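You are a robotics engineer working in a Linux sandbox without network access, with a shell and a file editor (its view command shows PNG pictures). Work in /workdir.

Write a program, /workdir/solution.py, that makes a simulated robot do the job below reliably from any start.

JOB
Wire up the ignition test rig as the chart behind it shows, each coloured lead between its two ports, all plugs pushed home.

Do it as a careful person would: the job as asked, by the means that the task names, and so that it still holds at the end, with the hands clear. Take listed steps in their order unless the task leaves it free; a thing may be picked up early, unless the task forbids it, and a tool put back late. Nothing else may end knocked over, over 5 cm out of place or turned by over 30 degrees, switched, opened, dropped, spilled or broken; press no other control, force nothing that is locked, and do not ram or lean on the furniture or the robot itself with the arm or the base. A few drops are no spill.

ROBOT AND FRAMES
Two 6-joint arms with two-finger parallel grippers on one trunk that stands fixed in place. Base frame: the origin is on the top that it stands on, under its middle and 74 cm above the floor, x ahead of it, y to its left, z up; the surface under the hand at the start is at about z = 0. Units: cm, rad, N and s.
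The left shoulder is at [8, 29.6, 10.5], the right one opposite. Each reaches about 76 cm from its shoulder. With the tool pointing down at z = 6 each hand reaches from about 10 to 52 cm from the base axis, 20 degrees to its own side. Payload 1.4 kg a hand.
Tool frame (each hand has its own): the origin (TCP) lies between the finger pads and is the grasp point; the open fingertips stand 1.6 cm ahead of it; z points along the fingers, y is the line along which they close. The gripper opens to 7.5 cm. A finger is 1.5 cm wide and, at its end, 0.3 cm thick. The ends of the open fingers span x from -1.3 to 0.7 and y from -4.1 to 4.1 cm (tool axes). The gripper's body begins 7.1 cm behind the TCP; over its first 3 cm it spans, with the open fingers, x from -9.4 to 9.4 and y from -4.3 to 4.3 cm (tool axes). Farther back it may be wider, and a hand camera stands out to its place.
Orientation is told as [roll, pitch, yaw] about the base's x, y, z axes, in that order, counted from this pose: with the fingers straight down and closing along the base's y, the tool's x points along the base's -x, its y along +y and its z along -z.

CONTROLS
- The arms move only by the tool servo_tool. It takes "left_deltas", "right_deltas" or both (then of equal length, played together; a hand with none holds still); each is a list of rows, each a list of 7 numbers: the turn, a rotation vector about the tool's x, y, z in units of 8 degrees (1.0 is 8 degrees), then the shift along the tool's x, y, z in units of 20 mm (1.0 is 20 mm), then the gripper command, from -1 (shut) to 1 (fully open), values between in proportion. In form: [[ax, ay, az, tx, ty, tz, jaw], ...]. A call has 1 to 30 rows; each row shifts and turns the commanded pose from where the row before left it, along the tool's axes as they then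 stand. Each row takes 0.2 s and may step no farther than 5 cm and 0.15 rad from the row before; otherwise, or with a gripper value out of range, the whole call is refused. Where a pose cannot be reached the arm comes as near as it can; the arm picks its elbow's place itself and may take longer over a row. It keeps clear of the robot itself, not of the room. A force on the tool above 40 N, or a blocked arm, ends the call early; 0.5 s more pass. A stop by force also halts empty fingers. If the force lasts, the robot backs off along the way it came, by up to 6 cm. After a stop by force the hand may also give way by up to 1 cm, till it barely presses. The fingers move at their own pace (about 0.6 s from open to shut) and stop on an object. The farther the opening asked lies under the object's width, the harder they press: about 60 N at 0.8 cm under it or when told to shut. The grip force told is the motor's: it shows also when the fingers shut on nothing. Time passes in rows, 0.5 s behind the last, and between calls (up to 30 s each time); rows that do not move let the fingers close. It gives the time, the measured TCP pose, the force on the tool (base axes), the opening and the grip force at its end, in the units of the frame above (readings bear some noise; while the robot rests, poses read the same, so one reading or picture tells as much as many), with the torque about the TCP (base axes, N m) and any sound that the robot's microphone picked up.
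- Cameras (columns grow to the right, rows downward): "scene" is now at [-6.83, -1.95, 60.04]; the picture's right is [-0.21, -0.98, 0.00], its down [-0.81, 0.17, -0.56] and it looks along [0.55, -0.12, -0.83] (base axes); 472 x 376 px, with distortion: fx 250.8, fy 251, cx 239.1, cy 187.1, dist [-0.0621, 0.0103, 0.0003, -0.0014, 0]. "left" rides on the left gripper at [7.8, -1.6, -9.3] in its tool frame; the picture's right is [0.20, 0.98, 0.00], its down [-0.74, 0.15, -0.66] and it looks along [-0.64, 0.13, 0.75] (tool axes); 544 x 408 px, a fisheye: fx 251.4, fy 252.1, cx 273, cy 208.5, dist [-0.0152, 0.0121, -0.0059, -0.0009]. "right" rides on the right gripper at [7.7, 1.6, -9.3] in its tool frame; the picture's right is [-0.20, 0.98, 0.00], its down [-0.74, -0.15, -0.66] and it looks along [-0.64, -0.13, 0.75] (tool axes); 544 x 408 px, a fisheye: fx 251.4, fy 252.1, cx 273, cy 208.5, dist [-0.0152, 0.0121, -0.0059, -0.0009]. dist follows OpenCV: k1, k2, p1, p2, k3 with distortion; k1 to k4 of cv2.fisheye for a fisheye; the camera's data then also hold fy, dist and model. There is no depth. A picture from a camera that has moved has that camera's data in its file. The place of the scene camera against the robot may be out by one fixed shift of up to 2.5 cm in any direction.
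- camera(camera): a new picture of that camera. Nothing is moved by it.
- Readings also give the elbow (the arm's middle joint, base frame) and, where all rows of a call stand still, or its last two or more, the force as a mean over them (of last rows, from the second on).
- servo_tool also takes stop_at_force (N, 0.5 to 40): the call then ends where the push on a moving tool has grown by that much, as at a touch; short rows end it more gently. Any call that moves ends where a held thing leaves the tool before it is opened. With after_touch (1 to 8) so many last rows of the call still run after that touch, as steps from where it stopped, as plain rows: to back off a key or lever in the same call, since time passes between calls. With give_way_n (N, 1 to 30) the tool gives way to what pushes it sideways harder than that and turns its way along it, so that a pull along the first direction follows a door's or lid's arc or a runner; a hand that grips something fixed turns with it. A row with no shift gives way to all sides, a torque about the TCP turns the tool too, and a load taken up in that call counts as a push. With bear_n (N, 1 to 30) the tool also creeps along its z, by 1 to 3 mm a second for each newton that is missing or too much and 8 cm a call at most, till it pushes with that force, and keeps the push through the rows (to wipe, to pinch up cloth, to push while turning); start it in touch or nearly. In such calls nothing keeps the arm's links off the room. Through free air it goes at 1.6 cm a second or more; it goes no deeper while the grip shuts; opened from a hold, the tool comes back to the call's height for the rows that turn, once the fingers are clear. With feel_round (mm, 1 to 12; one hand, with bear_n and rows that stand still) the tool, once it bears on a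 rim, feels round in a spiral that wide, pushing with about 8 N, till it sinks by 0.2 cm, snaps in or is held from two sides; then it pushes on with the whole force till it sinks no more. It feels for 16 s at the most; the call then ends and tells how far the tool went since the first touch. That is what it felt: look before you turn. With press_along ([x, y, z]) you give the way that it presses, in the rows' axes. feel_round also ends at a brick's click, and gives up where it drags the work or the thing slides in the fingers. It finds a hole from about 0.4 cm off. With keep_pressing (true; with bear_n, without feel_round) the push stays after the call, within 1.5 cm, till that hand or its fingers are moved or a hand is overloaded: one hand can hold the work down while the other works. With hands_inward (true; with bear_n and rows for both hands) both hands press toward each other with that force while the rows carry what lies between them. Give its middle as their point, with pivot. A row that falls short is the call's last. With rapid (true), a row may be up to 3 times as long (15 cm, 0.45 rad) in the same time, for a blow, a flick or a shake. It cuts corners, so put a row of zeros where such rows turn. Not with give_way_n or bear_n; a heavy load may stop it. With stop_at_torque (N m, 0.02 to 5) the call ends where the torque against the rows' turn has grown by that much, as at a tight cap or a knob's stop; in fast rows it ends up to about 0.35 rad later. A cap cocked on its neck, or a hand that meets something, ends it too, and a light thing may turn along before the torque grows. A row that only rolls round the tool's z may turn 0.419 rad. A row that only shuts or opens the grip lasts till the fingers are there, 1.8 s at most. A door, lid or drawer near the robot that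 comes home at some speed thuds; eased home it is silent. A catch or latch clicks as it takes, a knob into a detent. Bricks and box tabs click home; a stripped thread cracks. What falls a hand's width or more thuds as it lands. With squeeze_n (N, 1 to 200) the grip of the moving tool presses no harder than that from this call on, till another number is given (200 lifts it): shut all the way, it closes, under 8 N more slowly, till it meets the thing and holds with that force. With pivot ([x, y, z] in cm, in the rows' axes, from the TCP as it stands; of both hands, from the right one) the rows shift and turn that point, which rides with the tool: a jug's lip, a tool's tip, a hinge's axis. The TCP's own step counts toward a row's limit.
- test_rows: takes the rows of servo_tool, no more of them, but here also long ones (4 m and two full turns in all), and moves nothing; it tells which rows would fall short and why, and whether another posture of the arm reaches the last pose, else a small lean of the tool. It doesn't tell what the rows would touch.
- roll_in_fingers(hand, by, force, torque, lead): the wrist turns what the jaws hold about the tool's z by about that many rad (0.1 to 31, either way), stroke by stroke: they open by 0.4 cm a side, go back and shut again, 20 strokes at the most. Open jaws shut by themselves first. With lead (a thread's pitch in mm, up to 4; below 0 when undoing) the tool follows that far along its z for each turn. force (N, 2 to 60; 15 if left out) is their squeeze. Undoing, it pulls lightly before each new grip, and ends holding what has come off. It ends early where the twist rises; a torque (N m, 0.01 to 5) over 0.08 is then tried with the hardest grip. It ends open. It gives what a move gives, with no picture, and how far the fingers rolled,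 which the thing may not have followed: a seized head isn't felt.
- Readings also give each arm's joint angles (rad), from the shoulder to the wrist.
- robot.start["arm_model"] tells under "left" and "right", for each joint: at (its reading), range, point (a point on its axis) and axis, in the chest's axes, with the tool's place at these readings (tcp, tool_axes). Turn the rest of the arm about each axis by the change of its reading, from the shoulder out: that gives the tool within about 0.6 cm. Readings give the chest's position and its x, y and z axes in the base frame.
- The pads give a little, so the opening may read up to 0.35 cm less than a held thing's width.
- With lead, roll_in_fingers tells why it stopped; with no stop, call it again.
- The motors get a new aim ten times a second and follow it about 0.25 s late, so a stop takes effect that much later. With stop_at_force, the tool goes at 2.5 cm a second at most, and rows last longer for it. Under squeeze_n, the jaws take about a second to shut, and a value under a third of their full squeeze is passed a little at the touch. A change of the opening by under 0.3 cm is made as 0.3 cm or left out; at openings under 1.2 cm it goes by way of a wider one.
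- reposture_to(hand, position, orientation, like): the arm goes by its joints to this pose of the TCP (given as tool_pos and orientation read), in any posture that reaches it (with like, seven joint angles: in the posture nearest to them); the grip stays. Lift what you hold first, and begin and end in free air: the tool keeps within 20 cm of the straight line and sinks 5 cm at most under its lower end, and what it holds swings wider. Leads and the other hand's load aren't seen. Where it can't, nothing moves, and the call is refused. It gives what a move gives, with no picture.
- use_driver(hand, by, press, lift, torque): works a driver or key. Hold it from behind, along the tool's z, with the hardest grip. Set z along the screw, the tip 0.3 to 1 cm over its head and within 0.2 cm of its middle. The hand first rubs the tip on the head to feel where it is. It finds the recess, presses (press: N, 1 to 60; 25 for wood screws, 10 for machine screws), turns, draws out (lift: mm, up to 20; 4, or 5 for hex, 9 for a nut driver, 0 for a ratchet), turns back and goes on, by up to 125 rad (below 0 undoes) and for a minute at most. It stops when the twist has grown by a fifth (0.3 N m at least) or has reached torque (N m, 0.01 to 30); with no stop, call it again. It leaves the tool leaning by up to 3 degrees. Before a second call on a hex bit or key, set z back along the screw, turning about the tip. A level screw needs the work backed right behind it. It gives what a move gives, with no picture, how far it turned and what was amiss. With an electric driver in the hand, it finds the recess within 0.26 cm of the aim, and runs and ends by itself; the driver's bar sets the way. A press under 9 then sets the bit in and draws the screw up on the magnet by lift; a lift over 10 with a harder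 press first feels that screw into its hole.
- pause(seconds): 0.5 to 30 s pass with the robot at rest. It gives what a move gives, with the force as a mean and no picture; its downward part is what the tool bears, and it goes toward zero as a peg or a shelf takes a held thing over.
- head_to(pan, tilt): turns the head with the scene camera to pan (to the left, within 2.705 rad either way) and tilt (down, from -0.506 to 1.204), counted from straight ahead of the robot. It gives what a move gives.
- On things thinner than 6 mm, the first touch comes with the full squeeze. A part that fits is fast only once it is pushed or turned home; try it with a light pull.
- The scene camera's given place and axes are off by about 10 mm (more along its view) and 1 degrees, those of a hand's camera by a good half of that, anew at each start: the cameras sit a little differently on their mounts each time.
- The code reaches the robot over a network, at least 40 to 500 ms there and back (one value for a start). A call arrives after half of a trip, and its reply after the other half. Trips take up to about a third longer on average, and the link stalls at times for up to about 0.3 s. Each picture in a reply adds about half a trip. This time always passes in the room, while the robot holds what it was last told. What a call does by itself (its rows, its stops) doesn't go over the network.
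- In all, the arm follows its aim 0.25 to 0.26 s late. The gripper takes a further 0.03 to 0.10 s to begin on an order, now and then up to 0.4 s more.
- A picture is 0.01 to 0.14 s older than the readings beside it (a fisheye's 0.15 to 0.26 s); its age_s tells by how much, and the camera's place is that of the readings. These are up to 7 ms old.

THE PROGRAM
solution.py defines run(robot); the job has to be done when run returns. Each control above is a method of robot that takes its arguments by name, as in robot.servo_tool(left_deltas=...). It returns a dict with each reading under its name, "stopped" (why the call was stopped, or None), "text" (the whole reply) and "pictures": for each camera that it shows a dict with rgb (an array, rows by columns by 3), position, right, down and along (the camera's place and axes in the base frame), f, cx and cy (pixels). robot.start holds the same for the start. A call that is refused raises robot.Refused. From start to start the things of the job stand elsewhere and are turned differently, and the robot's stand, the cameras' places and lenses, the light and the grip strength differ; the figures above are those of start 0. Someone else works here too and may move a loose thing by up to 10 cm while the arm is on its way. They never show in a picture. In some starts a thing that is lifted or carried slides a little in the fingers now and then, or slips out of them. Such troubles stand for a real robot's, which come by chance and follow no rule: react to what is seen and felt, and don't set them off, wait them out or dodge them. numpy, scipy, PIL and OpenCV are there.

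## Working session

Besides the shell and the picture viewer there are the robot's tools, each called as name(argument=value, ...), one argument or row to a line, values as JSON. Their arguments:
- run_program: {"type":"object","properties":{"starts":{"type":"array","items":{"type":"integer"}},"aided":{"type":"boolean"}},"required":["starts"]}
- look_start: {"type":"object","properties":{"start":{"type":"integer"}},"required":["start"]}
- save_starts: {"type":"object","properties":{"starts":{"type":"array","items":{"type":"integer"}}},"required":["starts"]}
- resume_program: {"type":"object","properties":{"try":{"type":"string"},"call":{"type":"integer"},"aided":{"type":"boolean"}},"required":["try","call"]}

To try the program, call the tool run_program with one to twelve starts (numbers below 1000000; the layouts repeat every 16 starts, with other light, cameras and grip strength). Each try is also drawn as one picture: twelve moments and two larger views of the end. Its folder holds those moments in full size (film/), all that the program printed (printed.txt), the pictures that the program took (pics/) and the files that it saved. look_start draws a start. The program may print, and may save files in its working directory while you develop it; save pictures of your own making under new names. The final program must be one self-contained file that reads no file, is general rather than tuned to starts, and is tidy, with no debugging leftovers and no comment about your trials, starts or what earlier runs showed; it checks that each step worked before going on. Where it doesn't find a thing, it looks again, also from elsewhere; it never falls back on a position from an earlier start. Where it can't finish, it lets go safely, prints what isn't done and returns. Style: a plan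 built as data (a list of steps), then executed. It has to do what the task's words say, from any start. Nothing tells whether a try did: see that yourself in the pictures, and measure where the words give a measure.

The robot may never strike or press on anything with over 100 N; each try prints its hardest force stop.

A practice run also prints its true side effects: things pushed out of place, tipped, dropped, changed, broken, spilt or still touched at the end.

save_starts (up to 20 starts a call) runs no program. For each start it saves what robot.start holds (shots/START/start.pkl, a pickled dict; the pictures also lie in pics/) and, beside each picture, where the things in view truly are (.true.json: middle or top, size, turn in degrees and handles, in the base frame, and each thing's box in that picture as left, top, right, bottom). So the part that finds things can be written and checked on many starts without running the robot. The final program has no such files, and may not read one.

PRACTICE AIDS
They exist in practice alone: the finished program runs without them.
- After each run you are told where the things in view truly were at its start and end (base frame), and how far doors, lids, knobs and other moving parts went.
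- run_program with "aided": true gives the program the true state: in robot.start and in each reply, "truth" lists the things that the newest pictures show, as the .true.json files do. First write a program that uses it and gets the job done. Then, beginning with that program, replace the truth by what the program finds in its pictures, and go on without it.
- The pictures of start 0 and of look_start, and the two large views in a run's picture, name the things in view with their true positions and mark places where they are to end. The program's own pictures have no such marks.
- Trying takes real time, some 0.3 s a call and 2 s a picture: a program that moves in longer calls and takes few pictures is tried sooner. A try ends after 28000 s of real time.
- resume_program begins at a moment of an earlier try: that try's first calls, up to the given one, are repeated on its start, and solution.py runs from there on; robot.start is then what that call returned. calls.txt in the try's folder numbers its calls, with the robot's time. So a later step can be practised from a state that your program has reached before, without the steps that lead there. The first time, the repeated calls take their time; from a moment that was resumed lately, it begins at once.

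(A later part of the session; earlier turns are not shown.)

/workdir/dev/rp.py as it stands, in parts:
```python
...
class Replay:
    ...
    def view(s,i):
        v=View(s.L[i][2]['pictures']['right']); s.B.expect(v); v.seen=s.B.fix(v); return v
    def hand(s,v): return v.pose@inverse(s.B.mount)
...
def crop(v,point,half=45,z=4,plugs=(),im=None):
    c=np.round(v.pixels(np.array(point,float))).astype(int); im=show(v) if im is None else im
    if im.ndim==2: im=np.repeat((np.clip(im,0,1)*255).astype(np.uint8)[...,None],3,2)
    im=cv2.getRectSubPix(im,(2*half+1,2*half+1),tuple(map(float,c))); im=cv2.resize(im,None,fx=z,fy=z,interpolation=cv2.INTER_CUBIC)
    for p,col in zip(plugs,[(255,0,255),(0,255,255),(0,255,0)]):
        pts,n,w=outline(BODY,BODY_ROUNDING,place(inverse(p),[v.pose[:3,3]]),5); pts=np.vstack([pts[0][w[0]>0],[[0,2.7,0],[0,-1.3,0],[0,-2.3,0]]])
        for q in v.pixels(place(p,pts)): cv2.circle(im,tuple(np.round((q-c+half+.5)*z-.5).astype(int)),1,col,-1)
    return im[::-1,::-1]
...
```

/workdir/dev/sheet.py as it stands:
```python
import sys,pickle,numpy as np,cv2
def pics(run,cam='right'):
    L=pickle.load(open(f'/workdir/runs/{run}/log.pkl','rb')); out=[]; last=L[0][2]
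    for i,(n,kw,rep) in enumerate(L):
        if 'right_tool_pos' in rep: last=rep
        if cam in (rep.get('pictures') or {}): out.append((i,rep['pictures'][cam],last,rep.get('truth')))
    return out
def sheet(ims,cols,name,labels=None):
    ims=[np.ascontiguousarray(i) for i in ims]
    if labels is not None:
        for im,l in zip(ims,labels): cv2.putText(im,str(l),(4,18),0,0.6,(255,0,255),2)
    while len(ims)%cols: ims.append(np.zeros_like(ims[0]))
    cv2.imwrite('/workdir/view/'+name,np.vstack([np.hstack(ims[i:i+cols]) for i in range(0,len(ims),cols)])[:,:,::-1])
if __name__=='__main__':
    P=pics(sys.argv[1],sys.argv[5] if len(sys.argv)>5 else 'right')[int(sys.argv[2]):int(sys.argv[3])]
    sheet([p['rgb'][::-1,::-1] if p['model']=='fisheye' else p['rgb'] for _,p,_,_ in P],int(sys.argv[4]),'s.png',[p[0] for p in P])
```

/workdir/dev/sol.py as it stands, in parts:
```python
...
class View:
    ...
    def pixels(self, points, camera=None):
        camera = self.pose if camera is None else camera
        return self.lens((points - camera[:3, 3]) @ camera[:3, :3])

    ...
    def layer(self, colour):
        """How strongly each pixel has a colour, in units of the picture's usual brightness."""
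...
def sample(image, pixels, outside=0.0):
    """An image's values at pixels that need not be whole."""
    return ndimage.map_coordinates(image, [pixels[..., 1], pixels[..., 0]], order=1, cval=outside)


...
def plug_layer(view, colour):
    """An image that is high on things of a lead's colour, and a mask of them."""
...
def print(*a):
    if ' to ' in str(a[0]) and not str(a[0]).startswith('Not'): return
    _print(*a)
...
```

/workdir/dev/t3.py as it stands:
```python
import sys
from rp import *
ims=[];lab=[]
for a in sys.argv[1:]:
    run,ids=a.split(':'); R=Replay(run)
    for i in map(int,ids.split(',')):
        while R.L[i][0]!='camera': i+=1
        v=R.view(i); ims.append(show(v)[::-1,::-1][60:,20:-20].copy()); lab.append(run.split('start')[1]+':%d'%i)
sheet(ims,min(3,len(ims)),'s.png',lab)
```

```bash
cd /workdir/dev; awk '$1>=72 && $1<=137' ../runs/020_start12/notes.txt | grep -v "settle\|push" | cut -c1-130 | head -40; python3 t3.py 020_start12:78,82,85,90,95,100
```

```text
  73 DRAWN -3.00
  75 CARRY 0
  76    look 9 [-0.08 0.13 -0.01] [0.04 0.12 0.31]
  76    match white level 0.98 coarse [-0.01 0.04] [1.50 -0.01] like 0.94
  76    moved 2.23 0.25
  76    plug [27.26 -5.25 4.77] [-0.10 0.14 0.41] truth [26.80 -5.55 4.70] -44.00 90
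  76 probe 0.00 0.00
  77    held 40.69 -0.18 -0.17
  84    look 7 [-0.00 -0.01 -0.06] [-0.13 0.19 0.05]
  84    match white level 1.01 coarse [-0.00 -0.07] [1.01 -0.01] like 0.88
  84    moved 0.11 -0.06
  84    plug [25.53 -3.58 4.11] [-0.07 0.07 -0.08] truth [25.11 -3.85 4.10] -44.00 90
  84    held 40.69 -0.18 -0.17
  88    look 8 [0.02 -0.03 -0.01] [-0.06 0.14 0.10]
  88    match white level 0.96 coarse [0.00 -0.02] [2.93 0.01] like 0.94
  88    moved 0.13 -0.72
  88    plug [25.52 -3.02 4.28] [0.14 -0.07 0.20] truth [24.97 -3.28 4.20] -44.00 91
  90       in 0.20 [-0.04 -0.04 0.06] [-0.29 0.08 -0.35]
  91       in 0.60 [-0.10 -0.32 -0.01] [-0.35 0.44 -0.33]
  94    look 6 [0.22 -0.28 -0.08] [-0.21 0.23 -0.19]
  94    match white level 0.99 coarse [-0.01 -0.06] [1.55 0.01] like 1.03
  94    moved 0.04 -0.55
  94    plug [25.55 -1.95 4.21] [0.20 -0.35 0.51] truth [25.05 -2.22 4.20] -44.00 90
 104    look 6 [0.03 0.01 0.03] [0.04 0.02 -0.05]
 104    match white level 1.65 coarse [0.30 -0.01] [0.18 6.25] like 1.32
 104    plug [25.51 -1.27 4.22] [0.06 4.19 0.46] truth [24.98 -1.72 4.20] -45.00 89
 104 INSPECT white COIL SPARK -0.03
 107    look 11 [-0.00 0.03 0.01] [-0.01 0.02 -0.02]
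 107 INSPECT white TESTER PLUG None
 110    look 9 [0.01 0.06 0.03] [0.11 -0.04 0.01]
 113    look 8 [0.04 -0.10 0.03] [-0.07 0.06 -0.08]
 116    look 12 [-0.00 0.06 0.02] [0.11 -0.08 0.01]
 119    look 2 [0.05 0.02 0.03] [0.08 -0.09 -0.08]
 122    look 5 [0.01 0.03 0.02] [0.08 0.01 -0.05]
 125    look 7 [0.05 0.07 0.06] [0.18 -0.09 -0.05]
 125    cand white [29.26 -3.02] -40.84 0.50 [-0.50 0.50]
 128    look 14 [-0.05 0.07 -0.05] [0.04 -0.11 -0.01]
 128    cand white [33.32 -1.96] -23.62 0.73 [0.11 0.92]
 128    cand white [30.46 -6.30] 142.39 0.62 [1.03 0.51]
 128    cand white [31.28 -5.22] 142.27 0.55 [1.00 0.56]
```

View /workdir/view/s.png

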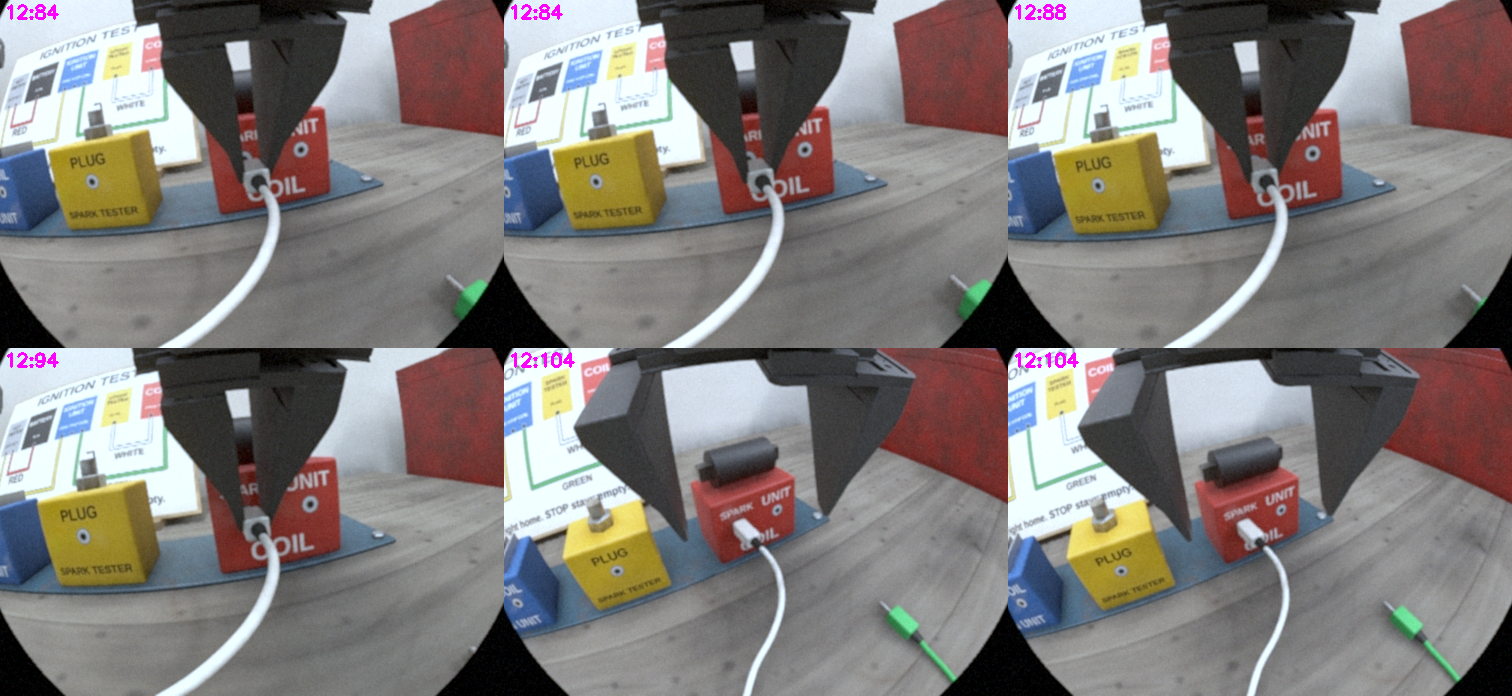

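```bash
cd /workdir/dev; cat > w1.py <<'E'
from rp import *
R=Replay('020_start12'); ims=[]
for i in (107,110,113,116,119,122):
    v=R.view(i); im,m=plug_layer(v,'white'); p=np.array([8.2,-11.2,0.6])
    ims+= [crop(v,p,45,3), crop(v,p,45,3,im=m.astype(np.float32)), crop(v,p,45,3,im=im)]
    px=v.pixels(p); print(i,R.hand(v)[:3,3],px,sample(v.layer('white'),v.pixels(p[None]+[[0,0,0.6],[2,0,-.6],[-2,-2,-.6]])),sample(im,px[None]))
sheet(ims,6,'s.png',[i for i in (107,110,113,116,119,122) for _ in 'abc'])
E
python3 w1.py
```

```text
107 [14.5  -5.99 10.79] [340.93  23.97] [0.75 0.9  0.  ] [1.]
110 [12.12 -9.88 11.87] [313.08  80.95] [0.78 0.78 0.88] [1.06]
113 [ 24.18 -10.09  10.92] [451.89  54.37] [0.91 1.   0.94] [0.93]
116 [  0.01 -10.07  11.71] [176.35 114.43] [1.05 0.98 0.91] [0.15]
119 [ 12.17 -22.11  11.74] [326.38 190.1 ] [0.97 0.89 0.58] [1.05]
122 [ 24.22 -22.08  11.69] [424.82 176.79] [1.12 0.95 0.9 ] [1.05]
```

View /workdir/view/s.png

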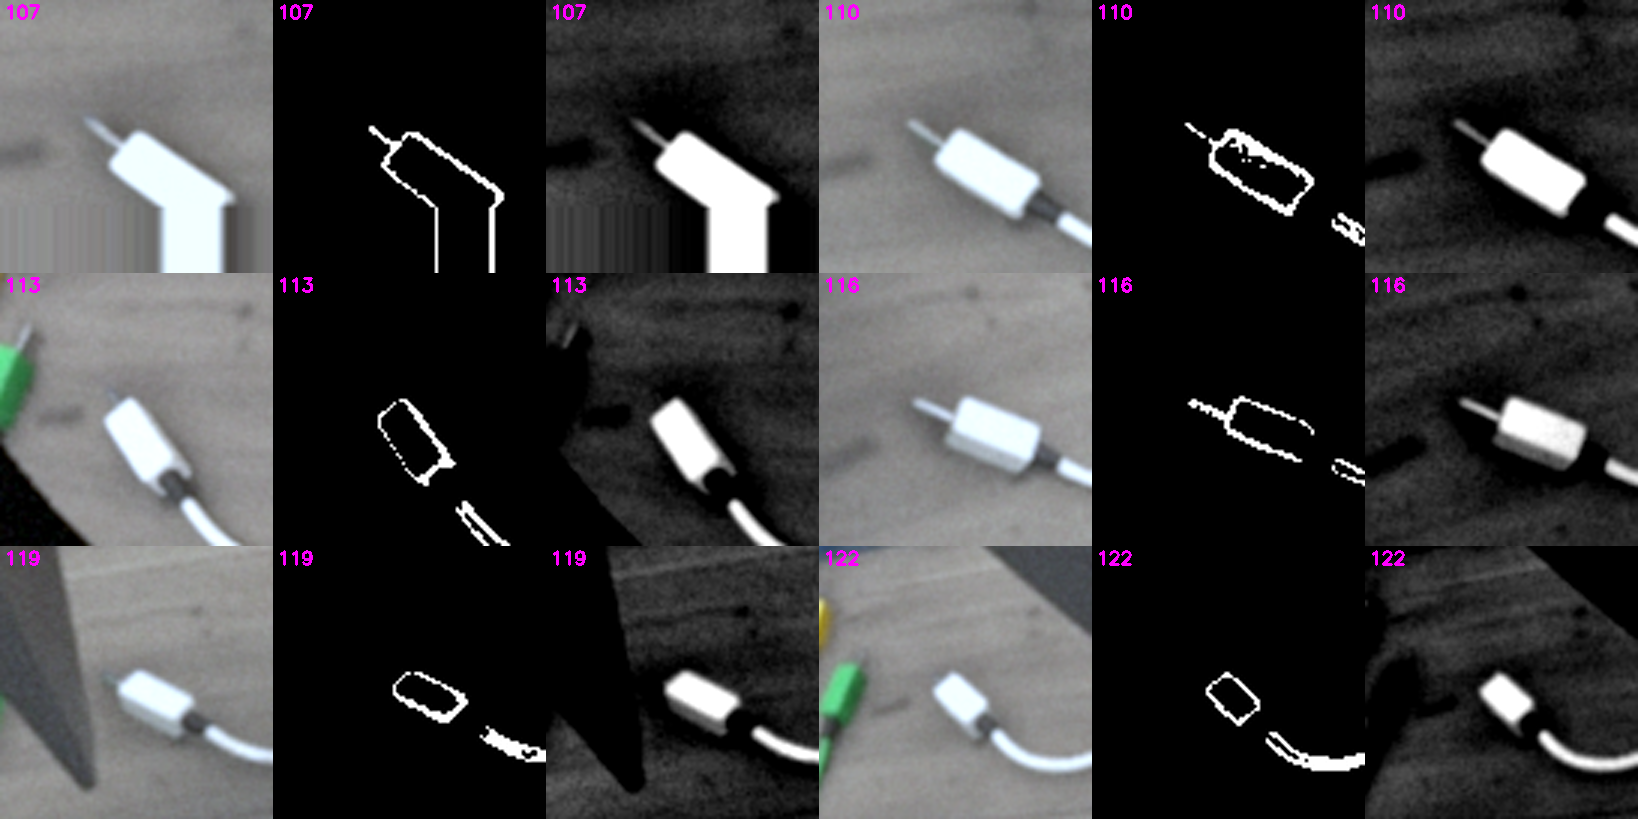

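```bash
cd /workdir; ls; ls src dev; wc -l src/*; cat dev/mk.sh
```

```text
dev
pics
runs
shots
solution.py
src
start0
view
dev:
allplugs.py
ba.py
ba_003_start0.pkl
cam.py
cases.py
cg.py
cr.py
cr2.py
crop.py
data.py
debug.py
e1.py
e2.py
e3.py
e4.py
e5.py
e6.py
e7.py
e8.py
e9.py
explib.py
h1.py
h2.py
h3.py
h4.py
l1.py
lay.py
mk.sh
rp.py
sheet.py
sm.py
sol.py
start0.py
t1.py
t2.py
t3.py
t4.py
t5.py
t6.py
t7.py
t8.py
t9.py
v1.py
v2.py
v3.py
v4.py
v5.py
v6.py
w1.py
x1.py
x2.py
x3.py
x4.py

src:
a_head.py
b_view.py
c_plug.py
d_bear.py
e_hand.py
f_job.py
  175 src/a_head.py
  202 src/b_view.py
  295 src/c_plug.py
   81 src/d_bear.py
  205 src/e_hand.py
  399 src/f_job.py
 1357 total
#!/bin/bash
# mk.sh [dev|final] [extra file]
cd /workdir/src; cat [a-z]_*.py ../dev/debug.py $2 > /workdir/dev/sol.py
if [ "$1" = dev ]; then cp /workdir/dev/sol.py /workdir/solution.py; fi
if [ "$1" = final ]; then cat [a-z]_*.py | grep -v '#D$' > /workdir/solution.py; fi
```

```bash
cd /workdir/src; cat a_head.py b_view.py
```

```text
"""Wire up the ignition test rig with the right arm.

Lengths are in cm, angles in rad unless a name says degrees. A pose is a 4 x 4 matrix. Things are
placed in the rig frame: its origin is on the bench under the STOP port, x runs to the right along
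the fronts of the modules, y into them and z up. A plug's frame has its origin in the middle of the
body and y along the pin.
"""
from collections import namedtuple
from contextlib import suppress

import cv2
import numpy as np
from scipy import ndimage, optimize
from scipy.spatial.transform import Rotation

# The chart: each lead with its two ports. STOP stays empty.
CHART = {
    "red": ("KEY BATT", "BATTERY PLUS"),
    "yellow": ("KEY OUT", "UNIT FEED"),
    "green": ("UNIT COIL", "COIL UNIT"),
    "white": ("COIL SPARK", "TESTER PLUG"),
}
PAIRS = [("white", "green"), ("red", "yellow")]  # an inner lead, and the one that runs around it
NEIGHBOUR = dict(PAIRS + [pair[::-1] for pair in PAIRS])

# The build of the rig, of a plug and of the fingers.
PORTS = {"KEY OUT": -31.0, "KEY BATT": -27.0, "BATTERY PLUS": -16.0, "UNIT FEED": -3.8,
         "UNIT STOP": 0.0, "UNIT COIL": 3.8, "TESTER PLUG": 14.5, "COIL SPARK": 25.5,
         "COIL UNIT": 29.5}
PORT_HEIGHT = 4.22
LABEL_HEIGHT = 1.7
Module = namedtuple("Module", "colour middle width top highest")
MODULES = [Module("grey", -29.0, 8.2, 7.0, 11.0), Module("black", -16.0, 11.0, 9.2, 10.2),
           Module("blue", 0.0, 11.8, 7.0, 8.2), Module("yellow", 14.5, 7.4, 7.0, 10.5),
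           Module("red", 27.5, 8.2, 7.0, 11.0)]
MODULE_DEPTH = 7.0
PLATE = 0.6  # the thickness of the plate under the modules
PLATE_EDGE = -1.0
BODY = np.array([0.6, 1.3, 0.6])  # half sizes
BODY_ROUNDING = 0.15
PIN_LENGTH = 1.4
SLEEVE_RADIUS = 0.37
FINGERTIP = np.array([0.5, 0, 1.6])  # the corner nearest to the camera, in the tool frame
FINGER_OUTLINES = np.array([  # wide open, as the hand's camera sees them
    [[-2.83, 3.75, -1.58], [-0.65, 3.71, 1.49], [0.5, 3.75, 1.6], [0.73, 3.93, 1.36],
     [0.84, 4.37, -1.45], [1.15, 5.51, -4.75]],
    [[-2.73, -3.74, -1.15], [-0.55, -3.74, 1.58], [0.5, -3.75, 1.6], [0.75, -3.86, 1.37],
     [1.16, -3.97, -1.78], [1.72, -4.75, -5.38]]])
WIDE, NARROW, SHUT = 7.5, 2.5, 0.0  # openings

RIGHT, AHEAD, UP = np.eye(3)


class Trouble(Exception):
    """A step did not work."""


# ---------------------------------------------------------------- geometry

def pose(position=(0, 0, 0), turn=(0, 0, 0)):
    """The pose at a position, turned by a rotation vector."""
    result = np.eye(4)
    result[:3, :3] = cv2.Rodrigues(np.array(turn, float))[0]
    result[:3, 3] = position
    return result


def inverse(frame):
    return np.linalg.inv(frame)


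def place(frame, points):
    return np.asarray(points, float) @ frame[:3, :3].T + frame[:3, 3]


def turn_of(matrix):
    return Rotation.from_matrix(matrix[:3, :3]).as_rotvec()


def nudged(frame, change):
    """A pose shifted and turned about its own origin, along the axes that it is given in."""
    result = pose(frame[:3, 3] + change[:3], change[3:6])
    result[:3, :3] = result[:3, :3] @ frame[:3, :3]
    return result


def shifted(frame, shift):
    return pose(shift) @ frame


def difference(frame, other):
    """The change that nudges the other pose onto the first."""
    return np.r_[frame[:3, 3] - other[:3, 3], turn_of(frame[:3, :3] @ other[:3, :3].T)]


def apart(frame, other):
    return np.linalg.norm(frame[:3, 3] - other[:3, 3])


def stance(x, y, z, tilt, yaw=0, roll=0):
    """A pose of the hand with its camera behind it. From straight down the fingers are tilted
    forward, rolled about y and turned to the left, by degrees."""
    turn = Rotation.from_euler("xyz", [tilt, roll, yaw], degrees=True).as_matrix()
    return pose((x, y, z), turn_of(turn @ -np.array([AHEAD, RIGHT, UP]).T))


def unit(vectors):
    return vectors / (np.linalg.norm(vectors, axis=-1, keepdims=True) + 1e-12)


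def grid(*axes):
    """All combinations of the values of the axes, one to a row."""
    return np.stack(np.meshgrid(*map(np.atleast_1d, axes), indexing="ij"), -1).reshape(-1, len(axes))


def climb(score, start, spread, rounds=12, count=300):
    """The values near start that score best, by the cross-entropy method, and their score."""
    random = np.random.default_rng(0)
    mean, covariance = np.array(start, float), np.diag(np.square(spread))
    for _ in range(rounds):
        trials = random.multivariate_normal(mean, covariance, count)
        best = trials[np.argsort(-score(trials))[:count // 8]]
        mean, covariance = best.mean(0), 0.75 * np.cov(best.T) + 0.25 * covariance
    return mean, float(score(mean[None])[0])


class Kinematics:
    """The right arm as its readings tell it, in the base frame."""

    JOINTS = [0, 1, 3, 4, 5, 6]
    STIFFNESS = np.array([200, 200, 200, 15.5, 13.5, 16])  # N m / rad
    MOST_GIVE = 0.32  # a joint that gives way by much more counts as blocked
    LEAST_BEND = 0.55  # of the elbow, which has to follow small moves near full stretch

    def __init__(self, start):
        model, chest = start["arm_model"]["right"], np.array(start["chest position"])
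        self.at, self.range, points, axes = (
            np.array(model[key], float)[self.JOINTS] for key in ("at", "range", "point", "axis"))
        self.range[2, 0] = self.LEAST_BEND
        self.points, self.axes = points + chest, unit(axes)
        self.tool = pose(model["tcp"] + chest, turn_of(np.array(model["tool_axes"]).T))

    def forward(self, angles):
        """The tool's pose and its Jacobian."""
        frame, points, axes = np.eye(4), [], []
        for point, axis, angle in zip(self.points, self.axes, angles - self.at):
            points.append(place(frame, point))
            axes.append(frame[:3, :3] @ axis)
            step = pose(turn=axis * angle)
            step[:3, 3] = point - step[:3, :3] @ point
            frame = frame @ step
        tool = frame @ self.tool
        return tool, np.hstack([np.cross(axes, tool[:3, 3] - points), axes]).T

    def solve(self, goal):
        """The joint angles for a pose, and how far they are from the nearest end of a range."""
        angles, weight = self.at.copy(), np.repeat([1.0, 20.0], 3)
        for _ in range(40):
            tool, jacobian = self.forward(angles)
            error, jacobian = weight * difference(goal, tool), weight[:, None] * jacobian
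            if np.linalg.norm(error) < 0.01:
                return angles, min(np.min(angles - self.range[:, 0]),
                                   np.min(self.range[:, 1] - angles))
            step = np.linalg.solve(jacobian.T @ jacobian + 0.5 * np.eye(6), jacobian.T @ error)
            angles += step * min(1, 0.5 / np.abs(step).max())
        return angles, -1.0

    def pushing(self, goal, force):
        """The pose to command so that the soft joints, given way, press with a force at goal."""
        angles = self.solve(goal)[0]
        tool, jacobian = self.forward(angles)
        give = jacobian[:3].T @ force / 100 / self.STIFFNESS
        give /= max(1, np.abs(give).max() / self.MOST_GIVE)
        return nudged(goal, difference(self.forward(angles + give)[0], tool))


# ---------------------------------------------------------------- pictures

class View:
    """A picture with its lens. told is the camera's pose as read, in the base frame, and pose
    the best estimate of it in the rig frame."""

    def __init__(self, picture):
        self.fisheye = picture["model"] == "fisheye"
        self.focal = np.array([picture["f"], picture["fy"]])
        self.centre = np.array([picture["cx"], picture["cy"]])
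        self.dist = np.array(picture["dist"])
        axes = np.array([picture["right"], picture["down"], picture["along"]]).T
        self.told = pose(picture["position"], turn_of(axes))
        self.pose = self.told
        rgb = picture["rgb"].astype(np.float32)
        plain = rgb[(np.ptp(rgb, axis=2) < 0.3 * rgb.max(2)) & (rgb.min(2) > 50)]
        self.rgb = rgb / (np.median(plain, axis=0) if len(plain) else np.float32(128))
        self.layers = {}

    def lens(self, local):
        """The pixels of points in the camera's frame."""
        k, across = self.dist, np.hypot(local[..., 0], local[..., 1]) + 1e-9
        if self.fisheye:
            angle = np.arctan2(across, local[..., 2])
            square = np.minimum(angle, 1.3) ** 2
            radius = angle * (1 + square * (k[0] + square * (k[1] + square * (k[2] + square * k[3]))))
        else:
            radius = across / np.maximum(local[..., 2], across / 2)
            radius = radius * (1 + radius ** 2 * (k[0] + radius ** 2 * k[1]))
        return local[..., :2] * (radius / across)[..., None] * self.focal + self.centre

    def pixels(self, points, camera=None):
        camera = self.pose if camera is None else camera
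        return self.lens((points - camera[:3, 3]) @ camera[:3, :3])

    def shows(self, points, margin=0):
        """Whether points lie within the picture."""
        pixels, size = self.pixels(points), np.array(self.rgb.shape[1::-1])
        inside = np.all((pixels > margin) & (pixels < size - 1 - margin), -1)
        reach = size[0] / 2 - 6 - margin if self.fisheye else np.inf
        return inside & (np.linalg.norm(pixels - size / 2, axis=-1) < reach)

    def layer(self, colour):
        """How strongly each pixel has a colour, in units of the picture's usual brightness."""
        if colour not in self.layers:
            red, green, blue = np.moveaxis(self.rgb, 2, 0)
            self.layers[colour] = {
                "red": lambda: red - np.maximum(green, blue) - 0.5 * np.abs(green - blue),
                "yellow": lambda: np.minimum(red, green) - blue - 0.5 * np.abs(red - green),
                "green": lambda: green - np.maximum(red, blue),
                "blue": lambda: blue - 0.7 * red - 0.3 * green,
                "white": lambda: self.rgb.min(2),
                "bright": lambda: self.rgb.max(2),
            }[colour]()
        return self.layers[colour]


def sample(image, pixels, outside=0.0):
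    """An image's values at pixels that need not be whole."""
    return ndimage.map_coordinates(image, [pixels[..., 1], pixels[..., 0]], order=1, cval=outside)


def peak(values):
    """The index of the highest value along the last axis, refined by a parabola."""
    index = np.clip(values.argmax(-1), 1, values.shape[-1] - 2)[..., None]
    low, mid, high = (np.take_along_axis(values, index + i, -1)[..., 0] for i in (-1, 0, 1))
    return index[..., 0] + np.clip((high - low) / np.maximum(4 * mid - 2 * (low + high), 1e-9), -1, 1)


def outline(half, rounding, eyes, count):
    """Where a rounded box ends as seen from each of some eyes, in the box's frame: count points
    on each edge, their outward normals and weights, which are zero for edges that don't bound it."""
    corners, along = [], []
    for axis in range(3):
        spans = [[-1.0, 1.0]] * 3
        spans[axis] = (np.arange(count) + 0.5) * 2 / count - 1
        corners.append(grid(*spans))
        along.append(np.tile(np.eye(3)[axis], (4 * count, 1)))
    corners, along = np.vstack(corners), np.vstack(along)
    inner, sides = corners * (half - rounding), np.sign(corners) * (1 - along)
    sight = unit(eyes[:, None] - inner)
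    facing = sight * sides
    bounding = (facing.max(-1) > 0) & (facing.min(-1) < 0)
    normals = np.cross(along, sight)
    weights = bounding * np.linalg.norm(normals, axis=-1) * (along @ half)
    normals = unit(normals) * np.sign(np.sum(normals * sides, -1, keepdims=True))
    return inner + rounding * normals, normals, weights / weights.sum(1, keepdims=True)


def looked_up(view, image, cameras, points):
    """An image's values at points, for many poses of the camera among these points."""
    return sample(image, view.lens((points - cameras[:, None, :3, 3]) @ cameras[:, :3, :3]))


def rig_likeness(view):
    """A function that tells, for many poses of the camera, how well the rig's colours match."""
    bright = view.layer("bright")
    maps = {colour: np.clip(4 * view.layer(colour) / (bright + 0.2) - 0.5, 0, 1)
            for colour in ("red", "yellow", "blue")}
    maps["paper"] = np.clip(4 * view.layer("white") - 5, 0, 1)
    maps = {colour: cv2.GaussianBlur(image, (0, 0), 2) for colour, image in maps.items()}
    bench = grid(np.linspace(-32, 32, 12), [-3.0, -6.0], 0)

    def likeness(cameras):
        total = -2 * looked_up(view, maps["paper"], cameras, bench).mean(1)
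        for module in MODULES[2:]:
            half = np.array([module.width, MODULE_DEPTH, module.top - PLATE]) / 2
            middle = np.array([module.middle, half[1], PLATE + half[2]])
            points, normals, weights = outline(half, 0.2, cameras[:, :3, 3] - middle, 3)
            for offset, gain in ((-2.0, 0.5), (-0.7, 0.5), (0.7, -0.5)):
                values = looked_up(view, maps[module.colour], cameras, middle + points + offset * normals)
                total += gain * np.sum(weights * values, 1)
        return total
    return likeness


def poses(values):
    """Many poses from rows of a position and a rotation vector."""
    result = np.tile(np.eye(4), (len(values), 1, 1))
    result[:, :3, :3] = Rotation.from_rotvec(values[:, 3:6]).as_matrix()
    result[:, :3, 3] = values[:, :3]
    return result


def spot_rig(view):
    """The rig's rough pose in the base frame from its colours alone, or None."""
    likeness = rig_likeness(view)

    def score(values):
        full = np.zeros((len(values), 6))
        full[:, [0, 1, 5]] = values
        return likeness(inverse(poses(full)) @ view.told)

    trials = grid(np.arange(10, 70, 3.0), np.arange(-50, 50, 3.0), np.radians(np.arange(-180, 0, 9) + 45))
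    starts = trials[np.argsort(-score(trials))[:5]]
    best, value = max((climb(score, start, [2, 2, 0.1], 8, 120) for start in starts),
                      key=lambda found: found[1])
    note("rig", best, value)  #D
    return pose([*best[:2], 0], [0, 0, best[2]]) if value > 0.9 else None


def match_colours(view):
    """The camera's pose in the rig frame, from the rig's colours and a rough view.pose."""
    likeness, spread = rig_likeness(view), np.array([2.5, 2.5, 1.0, 0.05, 0.05, 0.07])

    def score(values):
        cameras = poses(values)
        cameras[:, :3, :3] = cameras[:, :3, :3] @ view.pose[:3, :3]
        cameras[:, :3, 3] += view.pose[:3, 3]
        return likeness(cameras) - 0.01 * np.sum(np.square(values / spread), 1)

    return nudged(view.pose, climb(score, np.zeros(6), spread, 20, 400)[0])


FACE_STEP = 0.05
Mark = namedtuple("Mark", "point pattern")


def face_patch(view, point, half_width, half_height):
    """The modules' fronts around a point as seen from straight ahead, with rows running up."""
    x, z = (FACE_STEP * np.arange(-half, half + 1) for half in (half_width, half_height))
    points = point + grid(z, x, 0)[:, [1, 2, 0]].reshape(len(z), len(x), 3)
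    return sample(view.layer("white"), view.pixels(points)).astype(np.float32)


def port_point(port):
    return np.array([PORTS[port], 0, PORT_HEIGHT])


def ring_mark(port):
    """A port as a mark: a bright ring around a dark hole."""
    radius = np.hypot(*np.mgrid[-13:14, -13:14]) * FACE_STEP
    front = 0.7 if port.startswith("KEY") else 0.15
    pattern = np.select([radius < 0.24, radius < 0.54], [0.0, 1.0], front).astype(np.float32)
    return Mark(port_point(port), cv2.GaussianBlur(pattern, (0, 0), 2))


def label_marks(view, module):
    """Pieces of the name that is printed low on a module, as marks."""
    count = int(module.width // 2.4)
    points = grid(module.middle + 2.2 * (np.arange(count) - (count - 1) / 2), 0, LABEL_HEIGHT)
    marks = [Mark(point, face_patch(view, point, 24, 15)) for point in points if view.shows(point, 25)]
    strokes = [np.abs(np.diff(mark.pattern)).mean() for mark in marks]
    return [mark for mark, amount in zip(marks, strokes) if amount > 0.3 * max(strokes)]


def find_mark(view, mark, reach):
    """The pixel of a mark within reach of where it is expected, or None."""
    sight = mark.point - view.pose[:3, 3]
    if sight[1] < 0.45 * np.linalg.norm(sight) or sight @ sight > 60 * sight[1]:
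        return None
    margin = int(reach / FACE_STEP)
    half_height, half_width = np.array(mark.pattern.shape) // 2
    patch = face_patch(view, mark.point, half_width + margin, half_height + margin)
    scores = cv2.matchTemplate(patch, mark.pattern, cv2.TM_CCOEFF_NORMED)
    row, column = np.unravel_index(scores.argmax(), scores.shape)
    if not 0.75 < scores[row, column] <= 1 or min(row, column) == 0 or max(row, column) == 2 * margin:
        return None
    shift = np.array([peak(scores[row]) - margin, 0, peak(scores[:, column]) - margin])
    return view.pixels(mark.point + FACE_STEP * shift)
```

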